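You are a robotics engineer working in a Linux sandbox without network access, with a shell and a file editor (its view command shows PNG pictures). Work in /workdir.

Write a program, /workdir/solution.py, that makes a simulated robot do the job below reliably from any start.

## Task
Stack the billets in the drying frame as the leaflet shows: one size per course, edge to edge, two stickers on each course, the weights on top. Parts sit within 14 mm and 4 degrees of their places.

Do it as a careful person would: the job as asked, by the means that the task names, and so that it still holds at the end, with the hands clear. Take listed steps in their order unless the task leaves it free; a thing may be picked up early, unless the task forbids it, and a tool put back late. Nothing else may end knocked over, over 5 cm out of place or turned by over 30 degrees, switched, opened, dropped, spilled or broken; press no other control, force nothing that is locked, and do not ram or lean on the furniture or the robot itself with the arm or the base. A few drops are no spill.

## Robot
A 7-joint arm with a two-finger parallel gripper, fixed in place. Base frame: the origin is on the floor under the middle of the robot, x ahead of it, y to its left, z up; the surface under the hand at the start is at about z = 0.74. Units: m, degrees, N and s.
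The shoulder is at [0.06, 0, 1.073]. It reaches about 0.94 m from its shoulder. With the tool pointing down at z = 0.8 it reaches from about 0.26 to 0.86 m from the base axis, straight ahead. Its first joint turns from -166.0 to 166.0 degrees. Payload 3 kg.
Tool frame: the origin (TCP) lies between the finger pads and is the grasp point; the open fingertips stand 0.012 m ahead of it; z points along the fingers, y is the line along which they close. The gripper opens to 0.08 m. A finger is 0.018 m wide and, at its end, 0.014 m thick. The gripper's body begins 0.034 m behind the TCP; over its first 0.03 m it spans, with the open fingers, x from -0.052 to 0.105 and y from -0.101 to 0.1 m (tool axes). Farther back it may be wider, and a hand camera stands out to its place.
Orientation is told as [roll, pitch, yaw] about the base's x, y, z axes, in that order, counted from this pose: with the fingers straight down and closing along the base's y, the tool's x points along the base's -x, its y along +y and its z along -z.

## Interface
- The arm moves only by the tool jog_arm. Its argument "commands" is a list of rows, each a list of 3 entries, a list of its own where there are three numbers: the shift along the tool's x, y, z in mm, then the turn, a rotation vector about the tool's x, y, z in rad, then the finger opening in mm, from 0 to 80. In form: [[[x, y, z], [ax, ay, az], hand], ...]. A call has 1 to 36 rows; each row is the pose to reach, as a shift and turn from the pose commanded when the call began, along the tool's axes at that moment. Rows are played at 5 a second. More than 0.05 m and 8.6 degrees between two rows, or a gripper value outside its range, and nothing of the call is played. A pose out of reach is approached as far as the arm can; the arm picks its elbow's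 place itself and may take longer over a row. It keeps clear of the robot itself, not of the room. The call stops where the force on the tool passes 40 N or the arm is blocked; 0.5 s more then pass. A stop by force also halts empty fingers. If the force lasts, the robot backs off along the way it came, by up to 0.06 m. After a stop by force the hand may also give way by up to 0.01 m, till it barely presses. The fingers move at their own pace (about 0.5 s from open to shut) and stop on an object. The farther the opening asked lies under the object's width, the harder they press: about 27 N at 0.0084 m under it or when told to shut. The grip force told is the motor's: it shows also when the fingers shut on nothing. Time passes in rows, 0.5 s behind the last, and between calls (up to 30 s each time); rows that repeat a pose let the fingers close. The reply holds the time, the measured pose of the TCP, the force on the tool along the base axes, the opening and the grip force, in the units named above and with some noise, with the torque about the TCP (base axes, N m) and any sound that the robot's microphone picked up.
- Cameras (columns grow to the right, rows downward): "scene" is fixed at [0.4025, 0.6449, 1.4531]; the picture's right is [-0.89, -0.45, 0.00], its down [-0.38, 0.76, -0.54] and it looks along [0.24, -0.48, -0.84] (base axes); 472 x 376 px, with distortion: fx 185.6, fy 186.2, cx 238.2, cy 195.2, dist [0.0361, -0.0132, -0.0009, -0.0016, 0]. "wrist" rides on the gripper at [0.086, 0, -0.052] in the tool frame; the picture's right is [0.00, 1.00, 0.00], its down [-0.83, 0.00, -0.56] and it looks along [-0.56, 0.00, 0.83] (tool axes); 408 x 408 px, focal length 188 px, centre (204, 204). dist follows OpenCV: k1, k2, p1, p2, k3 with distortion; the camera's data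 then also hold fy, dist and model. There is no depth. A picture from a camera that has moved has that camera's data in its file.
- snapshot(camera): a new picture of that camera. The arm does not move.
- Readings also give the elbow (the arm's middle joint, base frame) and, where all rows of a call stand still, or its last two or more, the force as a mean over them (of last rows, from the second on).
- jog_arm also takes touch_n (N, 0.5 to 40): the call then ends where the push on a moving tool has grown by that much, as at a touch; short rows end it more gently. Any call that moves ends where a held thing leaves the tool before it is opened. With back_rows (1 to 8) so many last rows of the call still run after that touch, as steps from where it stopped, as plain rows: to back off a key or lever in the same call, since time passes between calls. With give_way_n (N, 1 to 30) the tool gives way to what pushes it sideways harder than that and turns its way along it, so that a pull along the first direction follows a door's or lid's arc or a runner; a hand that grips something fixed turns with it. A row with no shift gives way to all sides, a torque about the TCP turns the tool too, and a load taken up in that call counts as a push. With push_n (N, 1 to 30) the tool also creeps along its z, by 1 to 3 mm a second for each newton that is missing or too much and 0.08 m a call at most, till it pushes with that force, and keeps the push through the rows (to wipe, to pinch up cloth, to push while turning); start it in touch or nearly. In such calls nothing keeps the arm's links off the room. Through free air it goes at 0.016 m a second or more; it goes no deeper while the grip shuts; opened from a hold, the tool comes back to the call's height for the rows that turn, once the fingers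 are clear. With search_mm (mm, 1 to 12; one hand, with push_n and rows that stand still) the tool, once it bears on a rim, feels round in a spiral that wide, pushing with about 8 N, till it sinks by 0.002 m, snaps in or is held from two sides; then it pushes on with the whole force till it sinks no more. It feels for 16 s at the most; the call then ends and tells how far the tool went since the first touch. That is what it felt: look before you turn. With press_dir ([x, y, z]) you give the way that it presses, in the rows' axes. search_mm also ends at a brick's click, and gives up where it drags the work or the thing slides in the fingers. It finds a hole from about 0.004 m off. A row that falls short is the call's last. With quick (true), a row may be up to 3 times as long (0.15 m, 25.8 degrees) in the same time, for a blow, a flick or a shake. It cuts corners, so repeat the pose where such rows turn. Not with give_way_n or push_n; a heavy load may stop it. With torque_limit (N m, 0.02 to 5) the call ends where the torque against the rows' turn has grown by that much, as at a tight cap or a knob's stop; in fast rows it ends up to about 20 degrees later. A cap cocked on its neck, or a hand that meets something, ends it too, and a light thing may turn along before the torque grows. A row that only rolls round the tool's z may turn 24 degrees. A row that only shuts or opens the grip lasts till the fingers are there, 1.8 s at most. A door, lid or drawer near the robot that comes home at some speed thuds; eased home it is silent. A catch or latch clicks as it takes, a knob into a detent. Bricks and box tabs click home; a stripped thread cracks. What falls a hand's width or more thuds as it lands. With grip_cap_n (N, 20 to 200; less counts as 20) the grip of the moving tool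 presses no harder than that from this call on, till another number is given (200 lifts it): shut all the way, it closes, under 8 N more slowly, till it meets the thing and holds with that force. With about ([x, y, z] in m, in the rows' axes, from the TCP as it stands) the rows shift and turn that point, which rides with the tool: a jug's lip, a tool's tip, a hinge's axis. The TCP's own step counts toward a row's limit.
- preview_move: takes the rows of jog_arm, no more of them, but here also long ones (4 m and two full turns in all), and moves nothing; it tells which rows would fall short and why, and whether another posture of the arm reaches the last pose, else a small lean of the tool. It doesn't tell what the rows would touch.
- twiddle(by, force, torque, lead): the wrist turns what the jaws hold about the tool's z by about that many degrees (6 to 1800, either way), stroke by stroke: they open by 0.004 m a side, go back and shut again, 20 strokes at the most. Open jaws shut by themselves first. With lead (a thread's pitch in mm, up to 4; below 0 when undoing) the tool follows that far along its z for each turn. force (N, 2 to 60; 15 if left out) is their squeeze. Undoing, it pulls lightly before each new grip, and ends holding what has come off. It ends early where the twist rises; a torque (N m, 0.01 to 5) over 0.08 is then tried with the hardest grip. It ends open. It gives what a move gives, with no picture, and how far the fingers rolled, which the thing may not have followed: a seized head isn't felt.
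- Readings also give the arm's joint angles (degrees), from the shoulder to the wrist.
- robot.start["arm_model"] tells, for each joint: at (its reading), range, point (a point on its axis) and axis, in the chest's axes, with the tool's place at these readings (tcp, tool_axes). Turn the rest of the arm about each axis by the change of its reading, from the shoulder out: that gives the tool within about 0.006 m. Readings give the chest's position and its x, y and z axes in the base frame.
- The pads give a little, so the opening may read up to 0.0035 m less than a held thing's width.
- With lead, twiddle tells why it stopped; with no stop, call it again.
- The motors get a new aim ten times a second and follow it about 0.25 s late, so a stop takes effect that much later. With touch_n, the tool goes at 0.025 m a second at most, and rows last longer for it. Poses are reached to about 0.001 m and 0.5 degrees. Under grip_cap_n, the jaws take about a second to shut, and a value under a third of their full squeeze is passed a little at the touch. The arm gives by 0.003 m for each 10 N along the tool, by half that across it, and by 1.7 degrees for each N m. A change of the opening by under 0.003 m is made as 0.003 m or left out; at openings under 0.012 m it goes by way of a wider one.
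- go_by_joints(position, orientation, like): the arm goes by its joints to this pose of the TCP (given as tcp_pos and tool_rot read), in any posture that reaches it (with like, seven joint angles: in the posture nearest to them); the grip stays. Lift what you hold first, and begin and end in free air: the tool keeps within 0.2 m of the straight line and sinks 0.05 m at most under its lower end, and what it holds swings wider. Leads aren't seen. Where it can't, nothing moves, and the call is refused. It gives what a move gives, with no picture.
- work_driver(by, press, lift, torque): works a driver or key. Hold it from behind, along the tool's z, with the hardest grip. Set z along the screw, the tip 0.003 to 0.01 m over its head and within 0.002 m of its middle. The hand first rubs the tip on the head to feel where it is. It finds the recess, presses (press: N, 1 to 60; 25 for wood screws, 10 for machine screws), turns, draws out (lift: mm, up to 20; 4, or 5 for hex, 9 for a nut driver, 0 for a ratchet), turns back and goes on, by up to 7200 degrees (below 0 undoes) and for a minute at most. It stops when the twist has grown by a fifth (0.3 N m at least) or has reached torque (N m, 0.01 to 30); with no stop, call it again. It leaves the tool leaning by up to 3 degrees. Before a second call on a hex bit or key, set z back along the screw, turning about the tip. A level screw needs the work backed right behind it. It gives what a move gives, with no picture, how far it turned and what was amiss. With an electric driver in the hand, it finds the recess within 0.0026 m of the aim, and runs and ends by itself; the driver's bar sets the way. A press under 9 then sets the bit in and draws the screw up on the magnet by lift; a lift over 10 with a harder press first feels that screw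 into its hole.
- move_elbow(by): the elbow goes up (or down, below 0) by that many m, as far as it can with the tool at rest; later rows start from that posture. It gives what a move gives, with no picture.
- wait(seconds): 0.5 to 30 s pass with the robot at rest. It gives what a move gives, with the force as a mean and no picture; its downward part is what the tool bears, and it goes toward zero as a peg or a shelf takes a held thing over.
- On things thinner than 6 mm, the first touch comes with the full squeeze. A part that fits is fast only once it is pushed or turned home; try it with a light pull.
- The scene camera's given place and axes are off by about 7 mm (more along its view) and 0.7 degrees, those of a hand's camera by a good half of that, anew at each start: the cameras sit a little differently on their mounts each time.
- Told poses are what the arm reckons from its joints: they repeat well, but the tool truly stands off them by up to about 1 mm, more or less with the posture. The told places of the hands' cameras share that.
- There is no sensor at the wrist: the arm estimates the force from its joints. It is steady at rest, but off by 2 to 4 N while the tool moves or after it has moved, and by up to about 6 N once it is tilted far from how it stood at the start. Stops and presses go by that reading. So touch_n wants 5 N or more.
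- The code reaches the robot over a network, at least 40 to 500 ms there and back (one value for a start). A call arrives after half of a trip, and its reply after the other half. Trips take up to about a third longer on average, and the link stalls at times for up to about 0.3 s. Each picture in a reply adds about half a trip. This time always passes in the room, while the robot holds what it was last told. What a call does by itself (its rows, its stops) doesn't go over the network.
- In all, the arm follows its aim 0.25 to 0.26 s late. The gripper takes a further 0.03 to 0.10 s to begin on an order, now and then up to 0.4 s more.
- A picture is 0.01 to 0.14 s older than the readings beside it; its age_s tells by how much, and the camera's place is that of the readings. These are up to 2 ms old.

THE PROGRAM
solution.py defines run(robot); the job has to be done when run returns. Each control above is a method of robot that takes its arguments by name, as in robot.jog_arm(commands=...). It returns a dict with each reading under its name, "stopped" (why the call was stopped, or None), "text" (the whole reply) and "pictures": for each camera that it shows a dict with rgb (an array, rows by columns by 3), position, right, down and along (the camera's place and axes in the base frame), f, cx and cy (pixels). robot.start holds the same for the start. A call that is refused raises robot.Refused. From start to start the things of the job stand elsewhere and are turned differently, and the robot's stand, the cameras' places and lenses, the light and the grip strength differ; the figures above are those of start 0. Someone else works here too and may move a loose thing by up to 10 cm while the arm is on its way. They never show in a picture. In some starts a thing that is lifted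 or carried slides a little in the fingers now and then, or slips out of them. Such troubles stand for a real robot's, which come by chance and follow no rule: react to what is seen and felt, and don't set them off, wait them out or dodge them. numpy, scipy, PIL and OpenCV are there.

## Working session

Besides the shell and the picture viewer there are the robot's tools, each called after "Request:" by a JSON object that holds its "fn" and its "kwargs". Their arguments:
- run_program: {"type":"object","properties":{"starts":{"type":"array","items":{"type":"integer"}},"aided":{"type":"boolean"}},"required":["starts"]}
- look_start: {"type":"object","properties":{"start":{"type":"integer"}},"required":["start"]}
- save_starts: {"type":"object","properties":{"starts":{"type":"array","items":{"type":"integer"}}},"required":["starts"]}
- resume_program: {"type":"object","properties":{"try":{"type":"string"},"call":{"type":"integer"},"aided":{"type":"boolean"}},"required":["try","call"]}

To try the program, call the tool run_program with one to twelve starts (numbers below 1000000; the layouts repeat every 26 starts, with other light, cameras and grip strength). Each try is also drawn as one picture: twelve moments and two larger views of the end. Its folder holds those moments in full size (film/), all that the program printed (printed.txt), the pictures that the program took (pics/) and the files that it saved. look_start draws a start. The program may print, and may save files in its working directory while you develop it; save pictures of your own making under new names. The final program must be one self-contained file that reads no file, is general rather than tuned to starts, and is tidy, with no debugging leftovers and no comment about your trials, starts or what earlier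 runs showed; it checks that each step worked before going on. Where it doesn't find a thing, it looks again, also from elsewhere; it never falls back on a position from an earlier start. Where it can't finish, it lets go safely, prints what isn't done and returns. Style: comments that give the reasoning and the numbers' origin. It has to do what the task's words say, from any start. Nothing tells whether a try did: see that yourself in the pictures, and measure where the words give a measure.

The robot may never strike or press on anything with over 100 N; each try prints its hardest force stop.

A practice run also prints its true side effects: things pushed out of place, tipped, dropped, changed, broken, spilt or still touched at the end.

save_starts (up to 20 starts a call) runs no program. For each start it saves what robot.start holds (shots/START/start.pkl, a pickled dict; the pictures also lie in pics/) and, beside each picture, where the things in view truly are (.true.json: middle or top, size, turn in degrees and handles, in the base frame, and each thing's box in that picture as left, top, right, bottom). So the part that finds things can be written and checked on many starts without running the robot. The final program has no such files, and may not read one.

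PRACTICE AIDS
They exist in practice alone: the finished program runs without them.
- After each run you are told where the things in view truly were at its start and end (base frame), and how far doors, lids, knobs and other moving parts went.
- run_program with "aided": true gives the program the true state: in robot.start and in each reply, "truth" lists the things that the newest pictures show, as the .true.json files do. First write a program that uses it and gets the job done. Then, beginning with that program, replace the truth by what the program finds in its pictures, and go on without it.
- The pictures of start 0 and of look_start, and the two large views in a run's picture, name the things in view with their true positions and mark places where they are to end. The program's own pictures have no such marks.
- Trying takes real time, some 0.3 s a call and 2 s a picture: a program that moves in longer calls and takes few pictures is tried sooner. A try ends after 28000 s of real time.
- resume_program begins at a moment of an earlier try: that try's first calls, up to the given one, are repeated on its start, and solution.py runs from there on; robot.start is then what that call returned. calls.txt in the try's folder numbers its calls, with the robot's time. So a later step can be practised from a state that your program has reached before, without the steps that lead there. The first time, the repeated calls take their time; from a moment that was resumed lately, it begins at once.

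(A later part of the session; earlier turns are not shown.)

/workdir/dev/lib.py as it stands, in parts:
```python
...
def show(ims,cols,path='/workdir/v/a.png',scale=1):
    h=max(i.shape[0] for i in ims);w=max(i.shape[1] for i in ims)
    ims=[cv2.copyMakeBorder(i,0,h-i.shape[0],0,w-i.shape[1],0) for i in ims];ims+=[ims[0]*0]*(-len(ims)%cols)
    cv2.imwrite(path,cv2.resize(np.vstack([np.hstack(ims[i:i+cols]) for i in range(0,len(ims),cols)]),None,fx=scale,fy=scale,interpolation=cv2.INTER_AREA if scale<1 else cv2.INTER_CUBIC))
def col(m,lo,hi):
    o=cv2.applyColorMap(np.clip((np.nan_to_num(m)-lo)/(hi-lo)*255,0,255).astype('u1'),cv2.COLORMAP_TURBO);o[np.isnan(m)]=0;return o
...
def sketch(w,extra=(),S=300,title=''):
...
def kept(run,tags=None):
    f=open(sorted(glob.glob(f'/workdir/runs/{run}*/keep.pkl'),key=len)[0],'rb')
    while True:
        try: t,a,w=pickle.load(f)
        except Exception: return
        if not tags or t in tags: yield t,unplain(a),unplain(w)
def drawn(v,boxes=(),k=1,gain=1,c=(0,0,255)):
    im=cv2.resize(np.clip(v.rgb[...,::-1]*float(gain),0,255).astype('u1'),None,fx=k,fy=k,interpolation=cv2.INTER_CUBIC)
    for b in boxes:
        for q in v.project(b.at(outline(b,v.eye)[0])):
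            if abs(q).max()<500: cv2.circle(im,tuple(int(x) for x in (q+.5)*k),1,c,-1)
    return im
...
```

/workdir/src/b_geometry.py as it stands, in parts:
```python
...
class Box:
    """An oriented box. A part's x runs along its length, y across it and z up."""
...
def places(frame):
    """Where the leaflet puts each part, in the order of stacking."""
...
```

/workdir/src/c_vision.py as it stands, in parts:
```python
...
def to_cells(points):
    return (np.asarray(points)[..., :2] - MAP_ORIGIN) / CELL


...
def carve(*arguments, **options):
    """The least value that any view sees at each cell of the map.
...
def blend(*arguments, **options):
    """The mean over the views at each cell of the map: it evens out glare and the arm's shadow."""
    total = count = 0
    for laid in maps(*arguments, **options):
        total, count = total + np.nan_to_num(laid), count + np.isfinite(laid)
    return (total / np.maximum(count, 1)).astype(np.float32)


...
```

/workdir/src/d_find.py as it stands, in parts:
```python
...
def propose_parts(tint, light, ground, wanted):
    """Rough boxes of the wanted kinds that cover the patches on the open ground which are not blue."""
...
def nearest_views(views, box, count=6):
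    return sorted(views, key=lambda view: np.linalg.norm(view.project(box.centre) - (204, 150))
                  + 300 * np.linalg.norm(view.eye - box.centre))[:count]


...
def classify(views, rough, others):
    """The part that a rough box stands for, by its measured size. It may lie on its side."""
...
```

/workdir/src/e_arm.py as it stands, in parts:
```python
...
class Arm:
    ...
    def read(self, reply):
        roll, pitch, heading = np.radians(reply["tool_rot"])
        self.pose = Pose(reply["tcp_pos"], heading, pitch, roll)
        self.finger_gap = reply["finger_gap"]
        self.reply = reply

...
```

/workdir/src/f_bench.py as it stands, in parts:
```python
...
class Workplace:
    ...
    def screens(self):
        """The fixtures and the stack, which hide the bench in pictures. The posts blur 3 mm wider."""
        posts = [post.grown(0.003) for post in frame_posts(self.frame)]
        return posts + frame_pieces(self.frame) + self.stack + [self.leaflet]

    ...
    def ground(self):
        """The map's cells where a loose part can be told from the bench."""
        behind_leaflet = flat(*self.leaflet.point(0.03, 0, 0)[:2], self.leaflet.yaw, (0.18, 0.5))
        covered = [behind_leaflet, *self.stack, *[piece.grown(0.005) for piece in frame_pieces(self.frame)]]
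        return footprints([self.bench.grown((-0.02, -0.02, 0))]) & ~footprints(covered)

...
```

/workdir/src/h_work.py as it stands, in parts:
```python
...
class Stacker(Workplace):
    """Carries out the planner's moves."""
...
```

Request:
{"fn": "run_program", "kwargs": {"starts": [1,2,3,4,5,6,7,13,17,18,19,24], "aided": true}}

```text
start 1: the program ran to its end; ended at 1440 s after 697 calls; force stops 0; side effects: none; picture: runs/029_start1/film.png
truly, at the start (base frame, m): drying frame middle [0.488, 0.046, 0.83], turned -88.0 degrees; short square billet middle [0.415, 0.322, 0.755], turned -89.0 degrees; short square billet middle [0.438, 0.468, 0.755], turned -94.0 degrees; short square billet middle [0.443, -0.198, 0.755], turned -90.0 degrees; short square billet middle [0.44, -0.358, 0.755], turned -88.0 degrees; short square billet middle [0.541, -0.551, 0.755], turned -100.0 degrees; short sticker middle [0.692, 0.521, 0.748], turned -41.0 degrees; short sticker middle [0.62, -0.2, 0.748], turned -4.0 degrees; short narrow billet middle [0.428, 0.396, 0.752], turned -92.0 degrees; short narrow billet middle [0.513, 0.65, 0.752], turned 94.0 degrees; short narrow billet middle [0.443, -0.139, 0.752], turned -89.0 degrees; short narrow billet middle [0.414, -0.421, 0.752], turned -89.0 degrees; short sticker middle [0.659, 0.302, 0.748], turned -177.0 degrees; short sticker middle [0.707, -0.122, 0.748], turned 6.0 degrees; short wide billet middle [0.414, 0.238, 0.749], turned -87.0 degrees; short wide billet middle [0.426, 0.554, 0.749], turned -89.0 degrees
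truly, at the end (base frame, m): drying frame middle [0.488, 0.046, 0.83], turned -88.0 degrees; short square billet middle [0.491, 0.012, 0.785], turned 92.0 degrees; short square billet middle [0.486, 0.117, 0.785], turned -88.0 degrees; short square billet middle [0.49, 0.047, 0.785], turned -88.0 degrees; short square billet middle [0.493, -0.023, 0.785], turned -88.0 degrees; short sticker middle [0.389, 0.044, 0.882], turned -178.0 degrees; short narrow billet middle [0.488, 0.113, 0.828], turned 91.0 degrees; short narrow billet middle [0.492, 0.025, 0.828], turned -89.0 degrees; short narrow billet middle [0.491, -0.019, 0.828], turned -89.0 degrees; short narrow billet middle [0.489, 0.069, 0.828], turned -89.0 degrees; short sticker middle [0.588, 0.048, 0.848], turned -179.0 degrees; short wide billet middle [0.495, -0.012, 0.865], turned -89.0 degrees; short wide billet middle [0.489, 0.046, 0.865], turned 91.0 degrees; short wide billet middle [0.489, 0.104, 0.865], turned -89.0 degrees; short sticker middle [0.589, 0.049, 0.882], turned 2.0 degrees; short sticker middle [0.389, 0.045, 0.848], turned 2.0 degrees
The stack is complete.

start 2: the program ran to its end; ended at 1611 s after 786 calls; force stops 0; side effects: none; picture: runs/029_start2/film.png
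truly, at the start (base frame, m): drying frame middle [0.447, 0.249, 0.83], turned -53.0 degrees; short square billet middle [0.235, 0.43, 0.755], turned -47.0 degrees; short square billet middle [0.152, 0.561, 0.755], turned -45.0 degrees; short square billet middle [0.625, 0.047, 0.755], turned -46.0 degrees; short square billet middle [0.735, -0.035, 0.755], turned -45.0 degrees; short square billet middle [0.896, -0.138, 0.755], turned -42.0 degrees; short sticker middle [0.377, 0.549, 0.748], turned 47.0 degrees; short sticker middle [0.763, 0.19, 0.748], turned 54.0 degrees; short narrow billet middle [0.185, 0.485, 0.752], turned -48.0 degrees; short narrow billet middle [0.048, 0.738, 0.752], turned -50.0 degrees; short narrow billet middle [0.571, 0.104, 0.752], turned -48.0 degrees; short narrow billet middle [0.759, -0.124, 0.752], turned -43.0 degrees; short sticker middle [0.506, 0.639, 0.748], turned 49.0 degrees; short sticker middle [0.839, 0.208, 0.748], turned 38.0 degrees; short wide billet middle [0.294, 0.383, 0.749], turned -46.0 degrees; short wide billet middle [0.107, 0.64, 0.749], turned -46.0 degrees
truly, at the end (base frame, m): drying frame middle [0.447, 0.249, 0.83], turned -53.0 degrees; short square billet middle [0.49, 0.192, 0.785], turned -53.0 degrees; short square billet middle [0.449, 0.249, 0.785], turned -53.0 degrees; short square billet middle [0.469, 0.22, 0.785], turned -53.0 degrees; short square billet middle [0.428, 0.277, 0.785], turned -53.0 degrees; short square billet middle [0.407, 0.305, 0.785], turned -53.0 degrees; short sticker middle [0.367, 0.191, 0.808], turned -143.0 degrees; short sticker middle [0.527, 0.311, 0.808], turned -143.0 degrees; short narrow billet middle [0.489, 0.197, 0.828], turned -53.0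 degrees; short narrow billet middle [0.437, 0.268, 0.828], turned -53.0 degrees; short narrow billet middle [0.409, 0.302, 0.828], turned -53.0 degrees; short narrow billet middle [0.463, 0.232, 0.828], turned -53.0 degrees; short sticker middle [0.367, 0.19, 0.848], turned 37.0 degrees; short sticker middle [0.527, 0.311, 0.848], turned 37.0 degrees; short wide billet middle [0.415, 0.297, 0.865], turned -53.0 degrees; short wide billet middle [0.45, 0.251, 0.865], turned -53.0 degrees
Looking again: the fingers did not meet the square billet's top
Looking again: the fingers did not meet the square billet's top
Looking again: a weight is not where it was
The stack is complete.

start 3: the program ran to its end; ended at 1403 s after 696 calls; force stops 3, the hardest at 40 N; side effects: none; picture: runs/029_start3/film.png
truly, at the start (base frame, m): drying frame middle [0.479, 0.009, 0.83], turned 175.0 degrees; short square billet middle [0.4, 0.288, 0.755], turned -88.0 degrees; short square billet middle [0.427, 0.436, 0.755], turned -91.0 degrees; short square billet middle [0.46, -0.238, 0.755], turned -96.0 degrees; short square billet middle [0.424, -0.401, 0.755], turned -87.0 degrees; short square billet middle [0.452, -0.573, 0.755], turned 99.0 degrees; short sticker middle [0.632, 0.315, 0.748], turned -6.0 degrees; short sticker middle [0.64, -0.259, 0.748], turned 3.0 degrees; short narrow billet middle [0.414, 0.362, 0.752], turned -87.0 degrees; short narrow billet middle [0.461, 0.612, 0.752], turned 79.0 degrees; short narrow billet middle [0.443, -0.162, 0.752], turned -92.0 degrees; short narrow billet middle [0.447, -0.477, 0.752], turned -85.0 degrees; short sticker middle [0.688, 0.331, 0.748], turned -1.0 degrees; short sticker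 middle [0.84, -0.306, 0.748], turned -93.0 degrees; short wide billet middle [0.431, 0.191, 0.749], turned -95.0 degrees; short wide billet middle [0.44, 0.513, 0.749], turned -90.0 degrees
truly, at the end (base frame, m): drying frame middle [0.479, 0.009, 0.83], turned 175.0 degrees; short square billet middle [0.441, 0.011, 0.785], turned 175.0 degrees; short square billet middle [0.51, 0.004, 0.785], turned 175.0 degrees; short square billet middle [0.406, 0.014, 0.785], turned -5.0 degrees; short square billet middle [0.475, 0.008, 0.785], turned -5.0 degrees; short square billet middle [0.545, 0.004, 0.785], turned 175.0 degrees; short narrow billet middle [0.454, 0.013, 0.828], turned -5.0 degrees; short narrow billet middle [0.542, 0.007, 0.828], turned -5.0 degrees; short narrow billet middle [0.41, 0.017, 0.828], turned -5.0 degrees; short narrow billet middle [0.498, 0.007, 0.828], turned -5.0 degrees; short sticker middle [0.487, 0.108, 0.848], turned -95.0 degrees; short sticker middle [0.471, -0.09, 0.882], turned -94.0 degrees; short wide billet middle [0.534, 0.008, 0.865], turned 175.0 degrees; short wide billet middle [0.476, 0.011, 0.865], turned 175.0 degrees; short wide billet middle [0.419, 0.018, 0.865], turned -5.0 degrees; short sticker middle [0.486, 0.109, 0.882], turned -94.0 degrees
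The stack is complete.

start 4: the program ran to its end; ended at 1555 s after 759 calls; force stops 0; side effects: none; picture: runs/029_start4/film.png
truly, at the start (base frame, m): drying frame middle [0.316, 0.39, 0.83], turned 45.0 degrees; short square billet middle [0.085, 0.575, 0.755], turned -44.0 degrees; short square billet middle [-0.009, 0.673, 0.755], turned -46.0 degrees; short square billet middle [0.489, 0.208, 0.755], turned -45.0 degrees; short square billet middle [0.612, 0.076, 0.755], turned -48.0 degrees; short square billet middle [0.712, -0.03, 0.755], turned 136.0 degrees; short sticker middle [0.27, 0.661, 0.748], turned 46.0 degrees; short sticker middle [0.595, 0.366, 0.748], turned 46.0 degrees; short narrow billet middle [0.035, 0.618, 0.752], turned -42.0 degrees; short narrow billet middle [-0.091, 0.8, 0.752], turned 137.0 degrees; short narrow billet middle [0.43, 0.236, 0.752], turned -43.0 degrees; short narrow billet middle [0.72, 0.089, 0.752], turned -47.0 degrees; short sticker middle [0.186, 0.834, 0.748], turned -135.0 degrees; short sticker middle [0.689, 0.36, 0.748], turned 45.0 degrees; short wide billet middle [0.144, 0.509, 0.749], turned -37.0 degrees; short wide billet middle [-0.055, 0.727, 0.749], turned -44.0 degrees
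truly, at the end (base frame, m): drying frame middle [0.316, 0.39, 0.83], turned 45.0 degrees; short square billet middle [0.366, 0.436, 0.785], turned -135.0 degrees; short narrow billet middle [0.362, 0.435, 0.828], turned 45.0 degrees; short sticker middle [0.246, 0.461, 0.882], turned 135.0 degrees; short sticker middle [0.246, 0.46, 0.848], turned -45.0 degrees; short wide billet middle [0.314, 0.391, 0.865], turned -136.0 degrees; short wide billet middle [0.354, 0.433, 0.865], turned 44.0 degrees; short wide billet middle [0.273, 0.349, 0.865], turned 44.0 degrees; short sticker middle [0.387, 0.318, 0.882], turned -45.0 degrees; steel weight middle [0.245, 0.46, 0.897], turned 45.0 degrees; steel weight middle [0.386, 0.319, 0.897], turned -135.0 degrees
Looking again: the part slipped out of the fingers
Looking again: no weight was found that the hand can get at
The stack is complete.

start 5: the program ran to its end; ended at 1399 s after 672 calls; force stops 0; side effects: none; picture: runs/029_start5/film.png
truly, at the start (base frame, m): drying frame middle [0.422, -0.238, 0.83], turned -133.0 degrees; short square billet middle [0.578, -0.037, 0.755], turned -135.0 degrees; short square billet middle [0.656, 0.093, 0.755], turned -136.0 degrees; short square billet middle [0.216, -0.404, 0.755], turned -126.0 degrees; short square billet middle [0.107, -0.528, 0.755], turned -138.0 degrees; short square billet middle [-0.02, -0.708, 0.755], turned -138.0 degrees; short sticker middle [0.728, -0.172, 0.748], turned -48.0 degrees; short sticker middle [0.314, -0.58, 0.748], turned -40.0 degrees; short narrow billet middle [0.615, 0.016, 0.752], turned -138.0 degrees; short narrow billet middle [0.776, 0.219, 0.752], turned 42.0 degrees; short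 narrow billet middle [0.268, -0.338, 0.752], turned -138.0 degrees; short narrow billet middle [0.034, -0.609, 0.752], turned -120.0 degrees; short sticker middle [0.924, -0.15, 0.748], turned 64.0 degrees; short sticker middle [0.383, -0.591, 0.748], turned -49.0 degrees; short wide billet middle [0.527, -0.097, 0.749], turned -135.0 degrees; short wide billet middle [0.744, 0.121, 0.749], turned -141.0 degrees
truly, at the end (base frame, m): drying frame middle [0.422, -0.238, 0.83], turned -133.0 degrees; short square billet middle [0.377, -0.291, 0.785], turned -133.0 degrees; short sticker middle [0.495, -0.304, 0.848], turned -43.0 degrees; short narrow billet middle [0.378, -0.286, 0.828], turned 47.0 degrees; short wide billet middle [0.386, -0.283, 0.865], turned -133.0 degrees; short wide billet middle [0.424, -0.24, 0.865], turned 47.0 degrees; short wide billet middle [0.464, -0.197, 0.865], turned -133.0 degrees; short sticker middle [0.496, -0.305, 0.882], turned -43.0 degrees; steel weight middle [0.494, -0.306, 0.897], turned 47.0 degrees; steel weight middle [0.348, -0.17, 0.897], turned -133.0 degrees
The stack is complete.

start 6: the program ran to its end; ended at 1937 s after 922 calls; force stops 0; side effects: none; picture: runs/029_start6/film.png
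truly, at the start (base frame, m): drying frame middle [0.505, 0.286, 0.83], turned -48.0 degrees; short square billet middle [0.284, 0.455, 0.755], turned -46.0 degrees; short square billet middle [0.13, 0.525, 0.755], turned -43.0 degrees; short square billet middle [0.641, 0.069, 0.755], turned -45.0 degrees; short square billet middle [0.75, -0.033, 0.755], turned -49.0 degrees; short square billet middle [0.917, -0.117, 0.755], turned -50.0 degrees; short sticker middle [0.446, 0.599, 0.748], turned 25.0 degrees; short sticker middle [0.626, 0.125, 0.748], turned -46.0 degrees; short narrow billet middle [0.18, 0.464, 0.752], turned -48.0 degrees; short narrow billet middle [0.036, 0.665, 0.752], turned -54.0 degrees; short narrow billet middle [0.405, 0.141, 0.752], turned 44.0 degrees; short narrow billet middle [0.753, -0.143, 0.752], turned 129.0 degrees; short sticker middle [0.283, 0.78, 0.748], turned -121.0 degrees; short sticker middle [0.819, 0.149, 0.748], turned 42.0 degrees; short wide billet middle [0.307, 0.363, 0.749], turned -44.0 degrees; short wide billet middle [0.076, 0.574, 0.749], turned -47.0 degrees
truly, at the end (base frame, m): drying frame middle [0.505, 0.286, 0.83], turned -48.0 degrees; short square billet middle [0.53, 0.261, 0.785], turned -48.0 degrees; short square billet middle [0.461, 0.341, 0.785], turned -48.0 degrees; short sticker middle [0.43, 0.22, 0.808], turned 42.0 degrees; short sticker middle [0.579, 0.355, 0.848], turned 42.0 degrees; short narrow billet middle [0.464, 0.336, 0.828], turned 132.0 degrees; short sticker middle [0.43, 0.22, 0.882], turned -138.0 degrees; short sticker middle [0.578, 0.355, 0.808], turned 42.0 degrees; short wide billet middle [0.468, 0.331, 0.865], turned -49.0 degrees; short wide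 billet middle [0.546, 0.245, 0.865], turned -49.0 degrees; short wide billet middle [0.506, 0.287, 0.865], turned -49.0 degrees; short sticker middle [0.43, 0.221, 0.848], turned 42.0 degrees; short sticker middle [0.736, 0.464, 0.748], turned 45.0 degrees; steel weight middle [0.271, 0.689, 0.747], turned 134.0 degrees; steel weight middle [0.048, 0.76, 0.747], turned 45.0 degrees
Looking again: the arm fell short
Looking again: the fingers did not meet the sticker's top
Looking again: no sticker was found that the hand can get at
Looking again: no sticker was found that the hand can get at
Looking again: no sticker was found that the hand can get at
Looking again: no sticker was found that the hand can get at
Looking again: no sticker was found that the hand can get at
Looking again: no sticker was found that the hand can get at
Not done. Still to be stacked: {'sticker': 1, 'weight': 2}

start 7: the program ran to its end; ended at 1608 s after 724 calls; force stops 0; side effects: none; picture: runs/029_start7/film.png
truly, at the start (base frame, m): drying frame middle [0.466, 0.045, 0.83], turned 173.0 degrees; short square billet middle [0.492, 0.336, 0.755], turned -92.0 degrees; short square billet middle [0.474, 0.487, 0.755], turned -89.0 degrees; short square billet middle [0.556, -0.206, 0.755], turned -87.0 degrees; short square billet middle [0.541, -0.352, 0.755], turned -91.0 degrees; short square billet middle [0.556, -0.542, 0.755], turned -74.0 degrees; short sticker middle [0.68, 0.324, 0.748], turned 3.0 degrees; short sticker middle [0.842, -0.282, 0.748], turned -176.0 degrees; short narrow billet middle [0.505, 0.409, 0.752], turned -94.0 degrees; short narrow billet middle [0.505, 0.663, 0.752], turned -83.0 degrees; short narrow billet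 middle [0.484, -0.127, 0.752], turned -90.0 degrees; short narrow billet middle [0.467, -0.442, 0.752], turned 93.0 degrees; short sticker middle [0.826, 0.393, 0.748], turned -141.0 degrees; short sticker middle [0.728, -0.223, 0.748], turned 2.0 degrees; short wide billet middle [0.469, 0.237, 0.749], turned -93.0 degrees; short wide billet middle [0.479, 0.578, 0.749], turned -90.0 degrees
truly, at the end (base frame, m): drying frame middle [0.466, 0.045, 0.83], turned 173.0 degrees; short square billet middle [0.429, 0.049, 0.785], turned -8.0 degrees; short square billet middle [0.498, 0.042, 0.785], turned 172.0 degrees; short square billet middle [0.394, 0.053, 0.785], turned -8.0 degrees; short square billet middle [0.464, 0.048, 0.785], turned -8.0 degrees; short square billet middle [0.534, 0.041, 0.785], turned -8.0 degrees; short sticker middle [0.479, 0.145, 0.882], turned 83.0 degrees; short narrow billet middle [0.487, 0.045, 0.828], turned 173.0 degrees; short narrow billet middle [0.53, 0.039, 0.828], turned 173.0 degrees; short narrow billet middle [0.399, 0.056, 0.828], turned 173.0 degrees; short narrow billet middle [0.443, 0.051, 0.828], turned 173.0 degrees; short sticker middle [0.454, -0.054, 0.848], turned 83.0 degrees; short wide billet middle [0.465, 0.049, 0.865], turned -7.0 degrees; short wide billet middle [0.522, 0.04, 0.865], turned 173.0 degrees; short wide billet middle [0.407, 0.056, 0.865], turned -7.0 degrees; short sticker middle [0.453, -0.054, 0.882], turned 83.0 degrees
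Looking again: the fingers did not meet the sticker's top
The stack is complete.

start 13: the program ran to its end; ended at 1484 s after 732 calls; force stops 0; side effects: none; picture: runs/029_start13/film.png
truly, at the start (base frame, m): drying frame middle [0.363, 0.309, 0.83], turned -129.0 degrees; short square billet middle [0.181, 0.493, 0.755], turned -46.0 degrees; short square billet middle [0.078, 0.609, 0.755], turned -52.0 degrees; short square billet middle [0.52, 0.11, 0.755], turned 137.0 degrees; short square billet middle [0.644, -0.001, 0.755], turned -51.0 degrees; short square billet middle [0.91, -0.025, 0.755], turned 140.0 degrees; short sticker middle [0.324, 0.64, 0.748], turned 53.0 degrees; short sticker middle [0.79, 0.292, 0.748], turned -142.0 degrees; short narrow billet middle [0.116, 0.532, 0.752], turned 138.0 degrees; short narrow billet middle [-0.039, 0.762, 0.752], turned -58.0 degrees; short narrow billet middle [0.503, 0.182, 0.752], turned -45.0 degrees; short narrow billet middle [0.739, -0.031, 0.752], turned -45.0 degrees; short sticker middle [0.209, 0.822, 0.748], turned 49.0 degrees; short sticker middle [0.575, 0.397, 0.748], turned -141.0 degrees; short wide billet middle [0.245, 0.443, 0.749], turned -48.0 degrees; short wide billet middle [0.024, 0.676, 0.749], turned -41.0 degrees
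truly, at the end (base frame, m): drying frame middle [0.363, 0.309, 0.83], turned -129.0 degrees; short square billet middle [0.405, 0.363, 0.785], turned -129.0 degrees; short sticker middle [0.441, 0.247, 0.808], turned 141.0 degrees; short narrow billet middle [0.403, 0.359, 0.828], turned -129.0 degrees; short sticker middle [0.441, 0.247, 0.882], turned -39.0 degrees; short sticker middle [0.442, 0.247, 0.848], turned 141.0 degrees; short wide billet middle [0.36, 0.309, 0.865], turned -129.0 degrees; short wide billet middle [0.397, 0.354, 0.865], turned -129.0 degrees; short wide billet middle [0.322, 0.265, 0.865], turned 51.0 degrees; short sticker middle [0.285, 0.373, 0.848], turned -39.0 degrees; short sticker middle [0.286, 0.372, 0.882], turned 141.0 degrees; steel weight middle [0.286, 0.372, 0.897], turned 51.0 degrees; steel weight middle [0.441, 0.247, 0.897], turned 51.0 degrees
The stack is complete.

start 17: the program ran to its end; ended at 1565 s after 792 calls; force stops 2, the hardest at 40 N; side effects: none; picture: runs/029_start17/film.png
truly, at the start (base frame, m): drying frame middle [0.499, 0.094, 0.83], turned -88.0 degrees; short square billet middle [0.483, 0.373, 0.755], turned -88.0 degrees; short square billet middle [0.422, 0.519, 0.755], turned -89.0 degrees; short square billet middle [0.422, -0.16, 0.755], turned -91.0 degrees; short square billet middle [0.413, -0.291, 0.755], turned -89.0 degrees; short square billet middle [0.45, -0.473, 0.755], turned -76.0 degrees; short sticker middle [0.692, 0.587, 0.748], turned -114.0 degrees; short sticker middle [0.612, -0.18, 0.748], turned -2.0 degrees; short narrow billet middle [0.423, 0.442, 0.752], turned -88.0 degrees; short narrow billet middle [0.488, 0.706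, 0.752], turned -95.0 degrees; short narrow billet middle [0.436, -0.081, 0.752], turned -87.0 degrees; short narrow billet middle [0.41, -0.375, 0.752], turned -88.0 degrees; short sticker middle [0.682, 0.332, 0.748], turned -10.0 degrees; short sticker middle [0.667, -0.184, 0.748], turned -5.0 degrees; short wide billet middle [0.473, 0.297, 0.749], turned 88.0 degrees; short wide billet middle [0.399, 0.595, 0.749], turned -93.0 degrees
truly, at the end (base frame, m): drying frame middle [0.499, 0.094, 0.83], turned -88.0 degrees; short square billet middle [0.498, 0.13, 0.785], turned 92.0 degrees; short square billet middle [0.502, 0.06, 0.785], turned -88.0 degrees; short square billet middle [0.497, 0.165, 0.785], turned -88.0 degrees; short square billet middle [0.503, 0.025, 0.785], turned -88.0 degrees; short square billet middle [0.502, 0.095, 0.785], turned -88.0 degrees; short sticker middle [0.399, 0.091, 0.882], turned -178.0 degrees; short narrow billet middle [0.5, 0.117, 0.828], turned -88.0 degrees; short narrow billet middle [0.499, 0.073, 0.828], turned 92.0 degrees; short narrow billet middle [0.503, 0.029, 0.828], turned -88.0 degrees; short narrow billet middle [0.499, 0.161, 0.828], turned -88.0 degrees; short wide billet middle [0.503, 0.036, 0.865], turned 92.0 degrees; short wide billet middle [0.499, 0.094, 0.865], turned 92.0 degrees; short wide billet middle [0.5, 0.152, 0.865], turned -88.0 degrees; short sticker middle [0.599, 0.098, 0.882], turned -178.0 degrees; short sticker middle [0.598, 0.097, 0.848], turned -179.0 degrees
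Looking again: the fingers did not meet the sticker's top
The stack is complete.

start 18: the program ran to its end; ended at 1304 s after 638 calls; force stops 0; side effects: none; picture: runs/029_start18/film.png
truly, at the start (base frame, m): drying frame middle [0.389, -0.211, 0.83], turned -43.0 degrees; short square billet middle [0.556, -0.014, 0.755], turned -140.0 degrees; short square billet middle [0.677, 0.076, 0.755], turned -136.0 degrees; short square billet middle [0.221, -0.425, 0.755], turned -135.0 degrees; short square billet middle [0.091, -0.541, 0.755], turned -129.0 degrees; short square billet middle [-0.04, -0.683, 0.755], turned -142.0 degrees; short sticker middle [0.74, -0.151, 0.748], turned -54.0 degrees; short sticker middle [0.306, -0.604, 0.748], turned 128.0 degrees; short narrow billet middle [0.617, 0.036, 0.752], turned -135.0 degrees; short narrow billet middle [0.854, 0.138, 0.752], turned -145.0 degrees; short narrow billet middle [0.254, -0.337, 0.752], turned -125.0 degrees; short narrow billet middle [0.03, -0.615, 0.752], turned 49.0 degrees; short sticker middle [0.771, -0.202, 0.748], turned -46.0 degrees; short sticker middle [0.275, -0.713, 0.748], turned -46.0 degrees; short wide billet middle [0.516, -0.097, 0.749], turned -134.0 degrees; short wide billet middle [0.728, 0.126, 0.749], turned -135.0 degrees
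truly, at the end (base frame, m): drying frame middle [0.389, -0.211, 0.83], turned -43.0 degrees; short square billet middle [0.361, -0.186, 0.785], turned 137.0 degrees; short square billet middle [0.413, -0.233, 0.785], turned 137.0 degrees; short square billet middle [0.336, -0.162, 0.785], turned -43.0 degrees; short square billet middle [0.389, -0.208, 0.785], turned -43.0 degrees; short square billet middle [0.441, -0.254, 0.785], turned -43.0 degrees; short sticker middle [0.457, -0.139, 0.808], turned 47.0 degrees; short narrow billet middle [0.371, -0.195, 0.828], turned 137.0 degrees; short narrow billet middle [0.435, -0.255, 0.828], turned 137.0 degrees; short narrow billet middle [0.34, -0.163, 0.828], turned -43.0 degrees; short narrow billet middle [0.405, -0.222, 0.828], turned 137.0 degrees; short sticker middle [0.458, -0.138, 0.848], turned -133.0 degrees; short sticker middle [0.322, -0.285, 0.848], turned -133.0 degrees; short wide billet middle [0.388, -0.209, 0.865], turned 137.0 degrees; short wide billet middle [0.43, -0.249, 0.865], turned 137.0 degrees; short wide billet middle [0.347, -0.168, 0.865], turned -43.0 degrees
The stack is complete.

start 19: the program ran to its end; ended at 1419 s after 664 calls; force stops 0; side effects: none; picture: runs/029_start19/film.png
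truly, at the start (base frame, m): drying frame middle [0.382, -0.045, 0.83], turned -101.0 degrees; short square billet middle [0.431, 0.239, 0.755], turned -86.0 degrees; short square billet middle [0.561, 0.385, 0.755], turned 88.0 degrees; short square billet middle [0.454, -0.3, 0.755], turned -89.0 degrees; short square billet middle [0.439, -0.455, 0.755], turned -90.0 degrees; short square billet middle [0.474, -0.647, 0.755], turned -75.0 degrees; short sticker middle [0.638, 0.234, 0.748], turned 4.0 degrees; short sticker middle [0.648, -0.091, 0.748], turned -4.0 degrees; short narrow billet middle [0.426, 0.304, 0.752], turned -90.0 degrees; short narrow billet middle [0.505, 0.568, 0.752], turned -77.0 degrees; short narrow billet middle [0.428, -0.228, 0.752], turned -91.0 degrees; short narrow billet middle [0.484, -0.539, 0.752], turned -82.0 degrees; short sticker middle [0.688, 0.23, 0.748], turned -1.0 degrees; short sticker middle [0.672, -0.374, 0.748], turned 7.0 degrees; short wide billet middle [0.446, 0.148, 0.749], turned -92.0 degrees; short wide billet middle [0.45, 0.464, 0.749], turned -89.0 degrees
truly, at the end (base frame, m): drying frame middle [0.382, -0.045, 0.83], turned -101.0 degrees; short square billet middle [0.37, -0.115, 0.785], turned -101.0 degrees; short narrow billet middle [0.37, -0.11, 0.828], turned 79.0 degrees; short sticker middle [0.284, -0.024, 0.848], turned -10.0 degrees; short wide billet middle [0.395, 0.011, 0.865], turned 79.0 degrees; short wide billet middle [0.384, -0.046, 0.865], turned -101.0 degrees; short wide billet middle [0.373, -0.103, 0.865], turned -101.0 degrees; short sticker middle [0.284, -0.026, 0.882], turned -11.0 degrees; steel weight middle [0.284, -0.026, 0.897], turned 79.0 degrees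; steel weight middle [0.481, -0.063, 0.897], turned -101.0 degrees
The stack is complete.

start 24: the program ran to its end; ended at 1699 s after 795 calls; force stops 0; side effects: none; picture: runs/029_start24/film.png
truly, at the start (base frame, m): drying frame middle [0.562, 0.1, 0.83], turned -94.0 degrees; short square billet middle [0.475, 0.38, 0.755], turned -88.0 degrees; short square billet middle [0.459, 0.532, 0.755], turned -90.0 degrees; short square billet middle [0.495, -0.162, 0.755], turned -91.0 degrees; short square billet middle [0.489, -0.305, 0.755], turned -90.0 degrees; short square billet middle [0.492, -0.473, 0.755], turned -73.0 degrees; short sticker middle [0.671, 0.431, 0.748], turned 2.0 degrees; short sticker middle [0.68, -0.151, 0.748], turned -1.0 degrees; short narrow billet middle [0.499, 0.465, 0.752], turned -90.0 degrees; short narrow billet middle [0.528, 0.713, 0.752], turned -80.0 degrees; short narrow billet middle [0.472, -0.087, 0.752], turned -88.0 degrees; short narrow billet middle [0.504, -0.368, 0.752], turned -93.0 degrees; short sticker middle [0.725, 0.399, 0.748], turned -5.0 degrees; short sticker middle [0.732, -0.106, 0.748], turned 5.0 degrees; short wide billet middle [0.47, 0.302, 0.749], turned -92.0 degrees; short wide billet middle [0.543, 0.607, 0.749], turned -95.0 degrees
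truly, at the end (base frame, m): drying frame middle [0.562, 0.1, 0.83], turned -94.0 degrees; short square billet middle [0.558, 0.028, 0.785], turned -94.0 degrees; short narrow billet middle [0.561, 0.076, 0.828], turned -94.0 degrees; short narrow billet middle [0.562, 0.12, 0.828], turned 86.0 degrees; short narrow billet middle [0.557, 0.032, 0.828], turned -94.0 degrees; short sticker middle [0.462, 0.108, 0.848], turned -4.0 degrees; short wide billet middle [0.568, 0.155, 0.865], turned 86.0 degrees; short wide billet middle [0.565, 0.097, 0.865], turned -94.0 degrees; short wide billet middle [0.56, 0.04, 0.865], turned -94.0 degrees; short sticker middle [0.661, 0.092, 0.882], turned 176.0 degrees; short sticker middle [0.462, 0.106, 0.882], turned 176.0 degrees; steel weight middle [0.462, 0.107, 0.897], turned 86.0 degrees; steel weight middle [0.662, 0.093, 0.897], turned -94.0 degrees; leaflet middle [0.979, 0.11, 0.873], turned -90.0 degrees
Looking again: the part did not come to rest where it should
The stack is complete.
```

```bash
cd /workdir && cat > dev/log.py <<'EOF'
import sys,re,glob
for r in sys.argv[1:]:
  for f in sorted(glob.glob(f'/workdir/runs/{r}/log.txt')):
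    print('==',f.split('/')[-2],end=' ')
    for l in open(f).read().split('\n'):
        def sub(p,ok,keep=None):
            global l
            l=re.sub(p,lambda m:'' if ok(*[float(x) for x in m.groups()]) else (keep%m.groups()[-1] if keep else m.group(0)),l)
        N=r'(-?[\d.]+|inf)'
        sub(rf' see \({N} {N}\) {N} {N}',lambda a,b,c,h:abs(a)<7 and abs(b)<7 and abs(c)<4 and h>.6)
        sub(rf' grip {N} {N}',lambda a,b:1)
        sub(rf' down \({N} {N} {N}\)',lambda a,b,c:abs(c)<5,' down %s')
        sub(rf' push {N} {N} False',lambda a,b:abs(a)<2)
        sub(rf' T \({N} {N} {N}\) {N}',lambda a,b,c,d:(max(abs(a),abs(b),abs(c))<6 and abs(d)<2) or c<-25)
        sub(rf' thread \({N} {N} {N}\)',lambda a,b,c:c<4,' thread %s')
        sub(rf' top \({N} {N} {N}\)',lambda a,b,c:abs(c)<2.5,' top %s')
        sub(rf' dragged \({N} {N} {N}\) \({N} {N} {N}\) None',lambda a,b,c,*f:max(abs(a),abs(b))<8)
        sub(rf' held \({N} {N}\) \({N} {N}\) {N}',lambda s,a,t,w,h:s<5 and abs(t)<1.5 and abs(h-99.5)<3)
        sub(rf' frame {N}$',lambda h:h>.85)
        sub(rf' frame \({N} {N}\) {N} {N} {N}',lambda a,b,c,n,h:max(abs(a),abs(b))<1.3 and h>.8)
        l=re.sub(r' course (\S+) \((.*?\))\)',lambda m:'' if float(m.group(1))>.8 and max(abs(int(x)) for x in re.findall(r'-?\d+',m.group(2)))<6 else m.group(0),l)
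        l=re.sub(r' unwind \(.*?\)( -> \(.*?\))?','~',l)
        l=re.sub(r' STOP \(\S+ \S+ (\S+)\) \(.*?\) \(.*?\)',r' STOP\1',l)
        l=l.replace('survey {} ()','S').replace('stopped in row','').replace('the force on the tool passed its limit at 40 N (the readings are from after the stop); the commanded pose is now the measured one','40N')
        if re.fullmatch(r'\d+ (stack|carry|drag) \w+ \(\S+ \S+\) \S+ t\d+~*',l): print('.' if l.split()[1]=='stack' else l.split()[1][0],end='')
        elif len(l)<4: print(l,end='')
        else: print('\n'+l[:260],end=' ')
    print()
EOF
python dev/log.py '029_*'
```

```text
== 029_start1 S.c.cdc......
8 stack nar (415 -420) 0 t699 T (1 0 -6) 0 down 5.8 .cd
10 stack nar (445 -193) 14 t897 see (-2.5 2.3) -6.9 1.0 ....d.....
== 029_start13 Scd..cd.c.c.
5 stack sti (322 639) 14 t609 T (1 0 -6) -1 down 5.6 .....d.d..
14 stack wid (679 22) 0 t1117 T (2 0 -6) 0 down 5.7 .d.d.
18 stack wei (504 558) 22 t1388 held (2.9 -0.23) (0.89 0.04) 106.4 d.
== 029_start17 S..c..d...
7 stack nar (409 -375) 0 t554 T (2 0 -8) 0 down 8.5 ..c
10 drag nar (434 -81) 0 t760 dragged (-2.4 41.2 0.30) (-0.40 -0.50 1.2)  8: 40N 
10 drag nar (436 -96) 0 t784 dragged (-3.0 54.0 0.10) (-1.0 -0.90 0.40)  6: 40N d.....cd.
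16 drag sti (803 427) 25 t1247 see (-0.49 -2.3) -0.01 0.58 
TROUBLE the fingers did not meet the sticker's top 770.7 (-2.0 -1.4 6.4) 1268.2 () S
16 drag sti (802 427) 25 t1330 see (0.73 0.86) 1.3 0.52 .d.d..
== 029_start18 S..cd.c..............d.
18 stack wei (557 -338) 22 t1229 held (4.3 -1.1) (-2.0 -0.21) 100.0 .
== 029_start19 Scc...............d...
18 stack wei (715 -7) 38 t1304 held (-3.1 -0.81) (-2.0 0.16) 99.2 d.
== 029_start2 S....cd
TROUBLE the fingers did not meet the square billet's top 784.7 (-0.20 -0.30 4.8) 362.9 () Sd
TROUBLE the fingers did not meet the square billet's top 784.5 (0.30 -0.50 4.7) 461.1 () Sd......d...d
13 carry wei (646 473) 0 t1116 see (0.12 -9.8) 0.47 0 
TROUBLE a weight is not where it was (646.5 473.9 989.8) (-0.90 -0.40 -0.40) 1123.3 () 
survey {} ((weight (567.8 536.5) 14.0)) ..d..d..d.
== 029_start24 Sdc
TROUBLE the part did not come to rest where it should (695.1 -380.9 753.7) (0.80 -1.5 3.5) 154.3 () 
survey {} ((sticker (725.6 397.0) 16.0)) cd..cd..c.....d.cd...
13 stack wid (456 -234) 0 t1274 down 7.2 .c..
17 drag sti (803 424) 25 t1541 see (-0.23 -2.1) 0.48 0.53 ...
== 029_start3 S.
1 drag wid (431 188) 0 t139 dragged (-53.2 5.1 0.00) (-1.6 -0.80 2.0)  6: 40N 
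1 drag wid (431 189) 0 t166 dragged (-46.5 4.5 0.10) (-0.60 -1.4 2.1)  7: 40N d.cc..c.............d..d.
== 029_start4 S..cc.........d.....d.d.
18 stack wei (484 583) 22 t1290 held (3.7 0.35) (-2.0 0.10) 99.4 d.
TROUBLE the part slipped out of the fingers (478.9 614.2 787.2) (-1.7 -0.20 -1.1) 1372.4 () 
survey {'weight': 1} () 
survey {'weight': 1} () 
TROUBLE no weight was found that the hand can get at (-75.6 532.5 1014.9) (0.90 -0.50 -0.30) 1456.7 () S
19 stack wei (476 609) 22 t1514 held (2.9 0.58) (-1.5 0.14) 99.2 
== 029_start5 S..c..cd......d.....d
15 stack wid (563 -59) 7 t1131 see (0.76 12.4) -11.8 1.0 T (-6 -1 0) 0 ...d.
== 029_start6 Scdcdd
TROUBLE the arm fell short (737.8 459.2 1015.6) (-1.5 0.40 1.1) 257.4 (out of reach, approached as far as the arm can: row 2 (row 2: joint 1 at its end (1 is at ) Sd
TROUBLE the fingers did not meet the sticker's top 769.2 (-2.1 -1.4 8.4) 356.1 () S..c..d........d...d.d.
TROUBLE no sticker was found that the hand can get at (430.4 219.5 989.8) (-0.70 -1.2 1.0) 1516.9 () S
TROUBLE no sticker was found that the hand can get at (19.7 629.4 1015.5) (1.2 1.0 0.90) 1608.0 () S
TROUBLE no sticker was found that the hand can get at (-39.8 622.0 1015.7) (0.80 0.20 1.9) 1682.6 () S
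TROUBLE no sticker was found that the hand can get at (57.4 628.9 1015.8) (0.30 0.00 0.00) 1762.2 (out of reach, approached as far as the arm can: row 1) S
TROUBLE no sticker was found that the hand can get at (-2.8 626.6 1015.4) (2.1 -0.50 0.50) 1842.0 () S
TROUBLE no sticker was found that the hand can get at (95.0 629.4 1015.6) (2.0 -0.20 1.5) 1916.3 () 
== 029_start7 S..cc..........d....d.d
TROUBLE the fingers did not meet the sticker's top 770.5 (-1.0 -0.10 5.1) 1349.5 () Sd..d.
```

```bash
cd /workdir && ls runs/029_start3 runs/029_start3/film | head -30; grep -n "push_n" runs/029_start3/calls.txt | head -5 | cut -c1-300; sed -n 60,72p runs/029_start3/calls.txt | cut -c1-200; cat > dev/t13.py <<'EOF'
exec(open('/workdir/dev/lib.py').read())
def last_world(r):
    for t,a,w in kept(r): last=(t,a,w)
    W=Stacker.__new__(Stacker);W.frame,W.bench,W.leaflet,W.loose=last[2];W.stack=places(W.frame)[:20-len(W.loose)];return W
ims=[]
W=last_world('029_start6');ims.append(sketch(W,[(b,(0,0,255)) for b in W.stack],S=400,title='6 end'))
pickle.dump(W,open('/tmp/w6.pkl','wb'))
for t,a,w in kept('029_start6',['locate']):
    V=Stacker.__new__(Stacker);V.frame,V.bench,V.leaflet,V.loose=w;ims.append(sketch(V,S=400,title='6 start'));break
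for t,a,w in kept('029_start4',['resurvey']):
    vs=nearest_views(a[0],Box((.476,.609,.747),np.eye(3),(0,0,0)),2)
    ims+=[drawn(v,w[3]) for v in vs]
show(ims[:6],3)
EOF
python dev/t13.py
```

```text
runs/029_start3:
calls.txt
film
film.png
keep.pkl
log.txt
pics
printed.txt
solution.py

runs/029_start3/film:
00_0s.png
01_36s.png
02_107s.png
03_155s.png
04_219s.png
05_346s.png
06_482s.png
07_737s.png
08_868s.png
09_1018s.png
10_1256s.png
11_1403s.png
60 106.7 s jog_arm
61 108.3 s jog_arm
62 111.0 s jog_arm
63 112.2 s jog_arm
64 113.6 s jog_arm
65 115.8 s jog_arm
66 119.7 s jog_arm
67 119.8 s snapshot
68 121.4 s jog_arm
69 129.0 s jog_arm
70 130.5 s jog_arm
71 132.1 s jog_arm
72 135.0 s jog_arm
```

View /workdir/v/a.png

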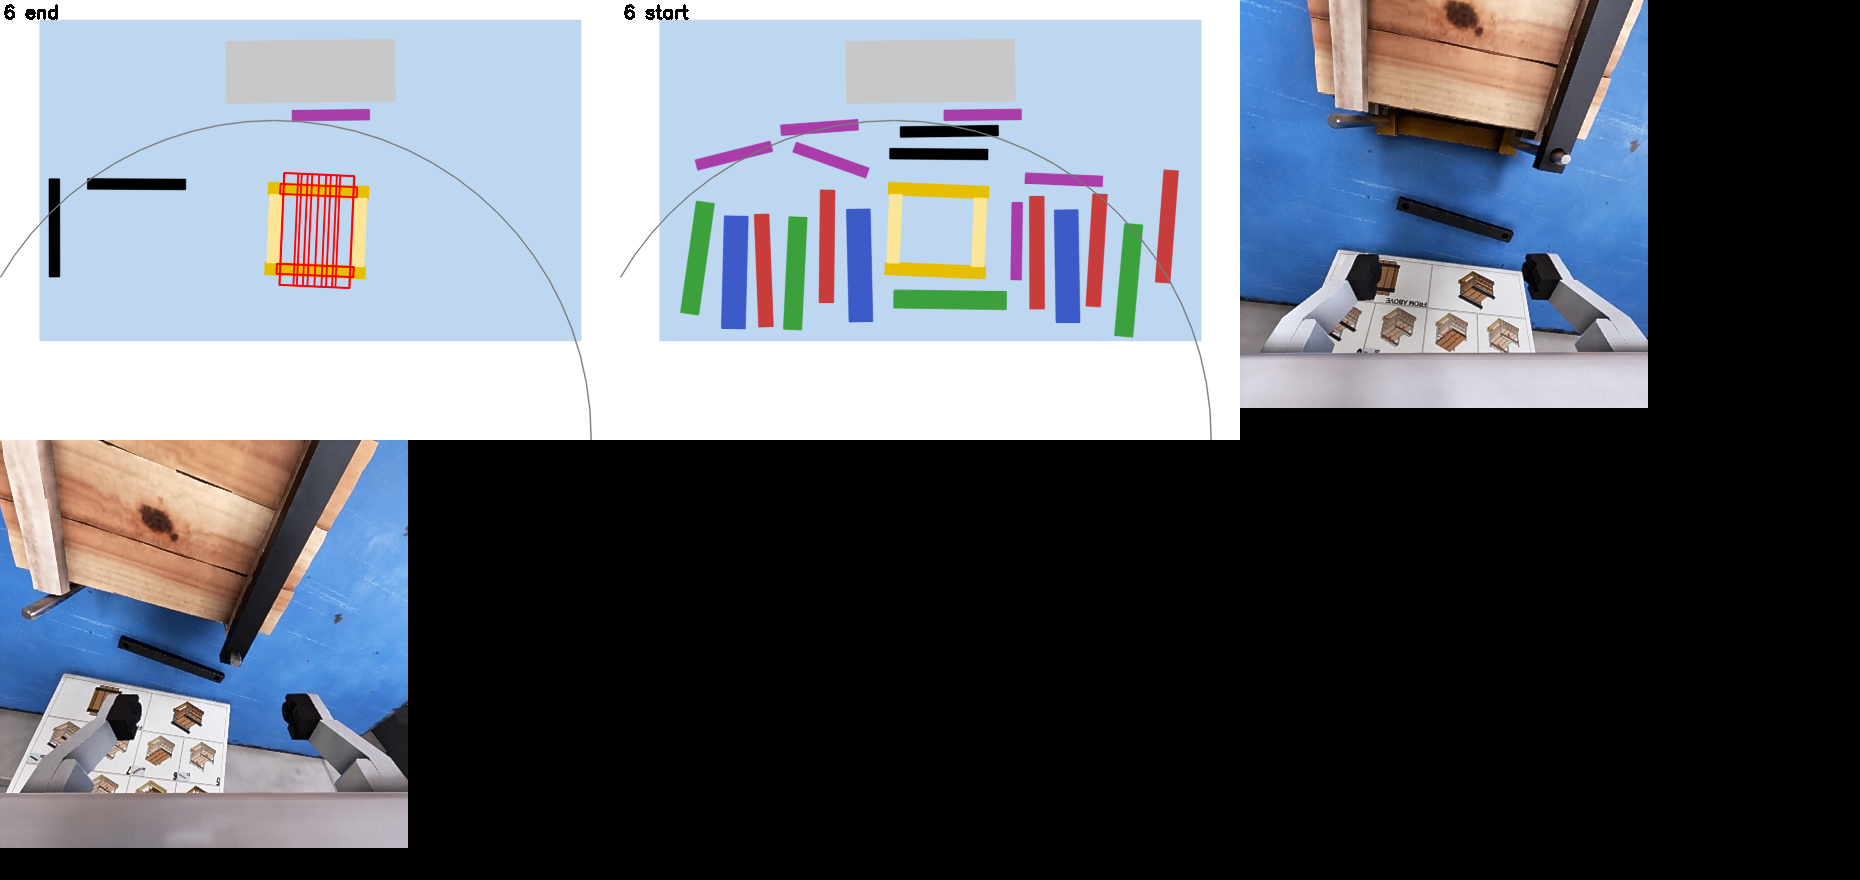

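```bash
cd /workdir && sed -n 5,10p runs/029_start6/log.txt | cut -c1-700; sed -n 3,7p runs/029_start3/log.txt | cut -c1-300;  grep "^10 drag" runs/029_start17/log.txt | cut -c1-200; cat > dev/t14.py <<'EOF'
exec(open('/workdir/dev/lib.py').read())
ims=[]
for t,a,w in kept('029_start4',['resurvey']):
    W=Stacker.__new__(Stacker);W.frame,W.bench,W.leaflet,W.loose=w;W.stack=a[2];views=a[0]
    fixed=W.screens();ground=W.ground()
    tint, light = carve(views, "tint", fixed), blend(views, "light", fixed, [0.014])
    rough=propose_parts(tint,light,ground,Counter(weight=1))
    print(len(views),[(b.kind,b.centre.round(3),classify(nearest_views(views,b),b,fixed)[1]) for b in rough])
    c,r=to_cells((.476,.609)).astype(int);sl=np.s_[r-100:r+100,c-100:c+100]
    ims+=[col(np.where(ground,tint,np.nan)[sl],-50,20),col(light[sl],0,1)]
show(ims,4,scale=2)
EOF
python dev/t14.py
```

```text
0 carry wei (684 419) 0 t159 see (0.25 1.5) 0.07 0.97 see (-0.74 0.20) -0.03 1.0 grip 25.0 28.3 down (-0.37 0.07 0.30)
0 drag sti (791 406) -12 t210 see (0.07 -1.1) -0.04 1.0 see (-0.14 0.88) 0.12 0.96 top (0.57 0.37 -0.89) dragged (1.9 -0.34 -0.10) (-0.10 -2.7 8.0) None
0 drag sti (736 462) 38 t241 unwind (163.8 -83.8 -92.4 80.5 -97.5 52.8 -156.5) -> (163.7 -81.5 -90.7)
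TROUBLE the arm fell short (737.8 459.2 1015.6) (-1.5 0.40 1.1) 257.4 (out of reach, approached as far as the arm can: row 2 (row 2: joint 1 at its end (1 is at ) frame 0.92
survey {} ()
0 drag sti (735 463) -12 t322 see (0.24 1.1) -0.14 1.0 see (-0.35 -0.69) 0.09 0.97
0 stack squ (458 -238) 0 t83 see (-0.62 0.43) -0.01 1.0 see (-0.20 0.40) -0.02 1.0 grip 34.7 43.9 T (-1 1 0) 0 down (0.63 -0.35 0.60)
1 drag wid (431 188) 0 t139 see (0.47 -0.81) 0.25 1.0 see (0.45 -0.02) -0.27 1.0 top (0.18 -0.32 -0.70) dragged (-53.2 5.1 0.00) (-1.6 -0.80 2.0) stopped in row 6: the force on the tool passed its limit at 40 N (the readings are from after the stop); the commanded pose is now the measured one
1 drag wid (431 189) 0 t166 see (0.07 0.37) 0.12 1.0 see (1.3 -0.25) -0.05 1.0 top (-0.07 0.01 -0.80) dragged (-46.5 4.5 0.10) (-0.60 -1.4 2.1) stopped in row 7: the force on the tool passed its limit at 40 N (the readings are from after the stop); the commanded pose is now the measured one
1 drag wid (438 189) 0 t189 see (-0.30 0.03) 0.11 1.0 see (1.5 -0.22) -0.02 1.0 top (0.37 0.02 -0.90) dragged (-0.40 0.64 -0.10) (-3.2 -0.10 8.1) None
1 stack squ (400 287) 0 t213 see (0.32 -0.17) 0.03 1.0 see (0.07 -0.84) 0.01 0.98 grip 34.7 44.1 T (0 0 0) 0 down (0.01 0.32 0.30) push 0.93 1.6 False
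10 drag nar (434 -81) 0 t760 see (0.27 -0.50) -0.05 0.74 see (0.80 -0.82) 0.19 0.93 top (0.35 -0.09 -0.40) dragged (-2.4 41.2 0.30) (-0.40 -0.50 1.2) stopped in row 8: the force on the tool passed its
10 drag nar (436 -96) 0 t784 see (-0.21 1.2) 1.4 0.64 see (1.6 -0.69) 0.07 0.93 top (-0.22 0.20 -0.30) dragged (-3.0 54.0 0.10) (-1.0 -0.90 0.40) stopped in row 6: the force on the tool passed its lim
10 drag nar (438 -96) 0 t806 see (-1.0 1.2) -0.00 0.74 see (1.3 -1.2) 0.00 0.98 top (0.60 0.18 -0.50) dragged (-0.17 -0.59 0.00) (-1.8 4.3 8.8) None
27 []
```

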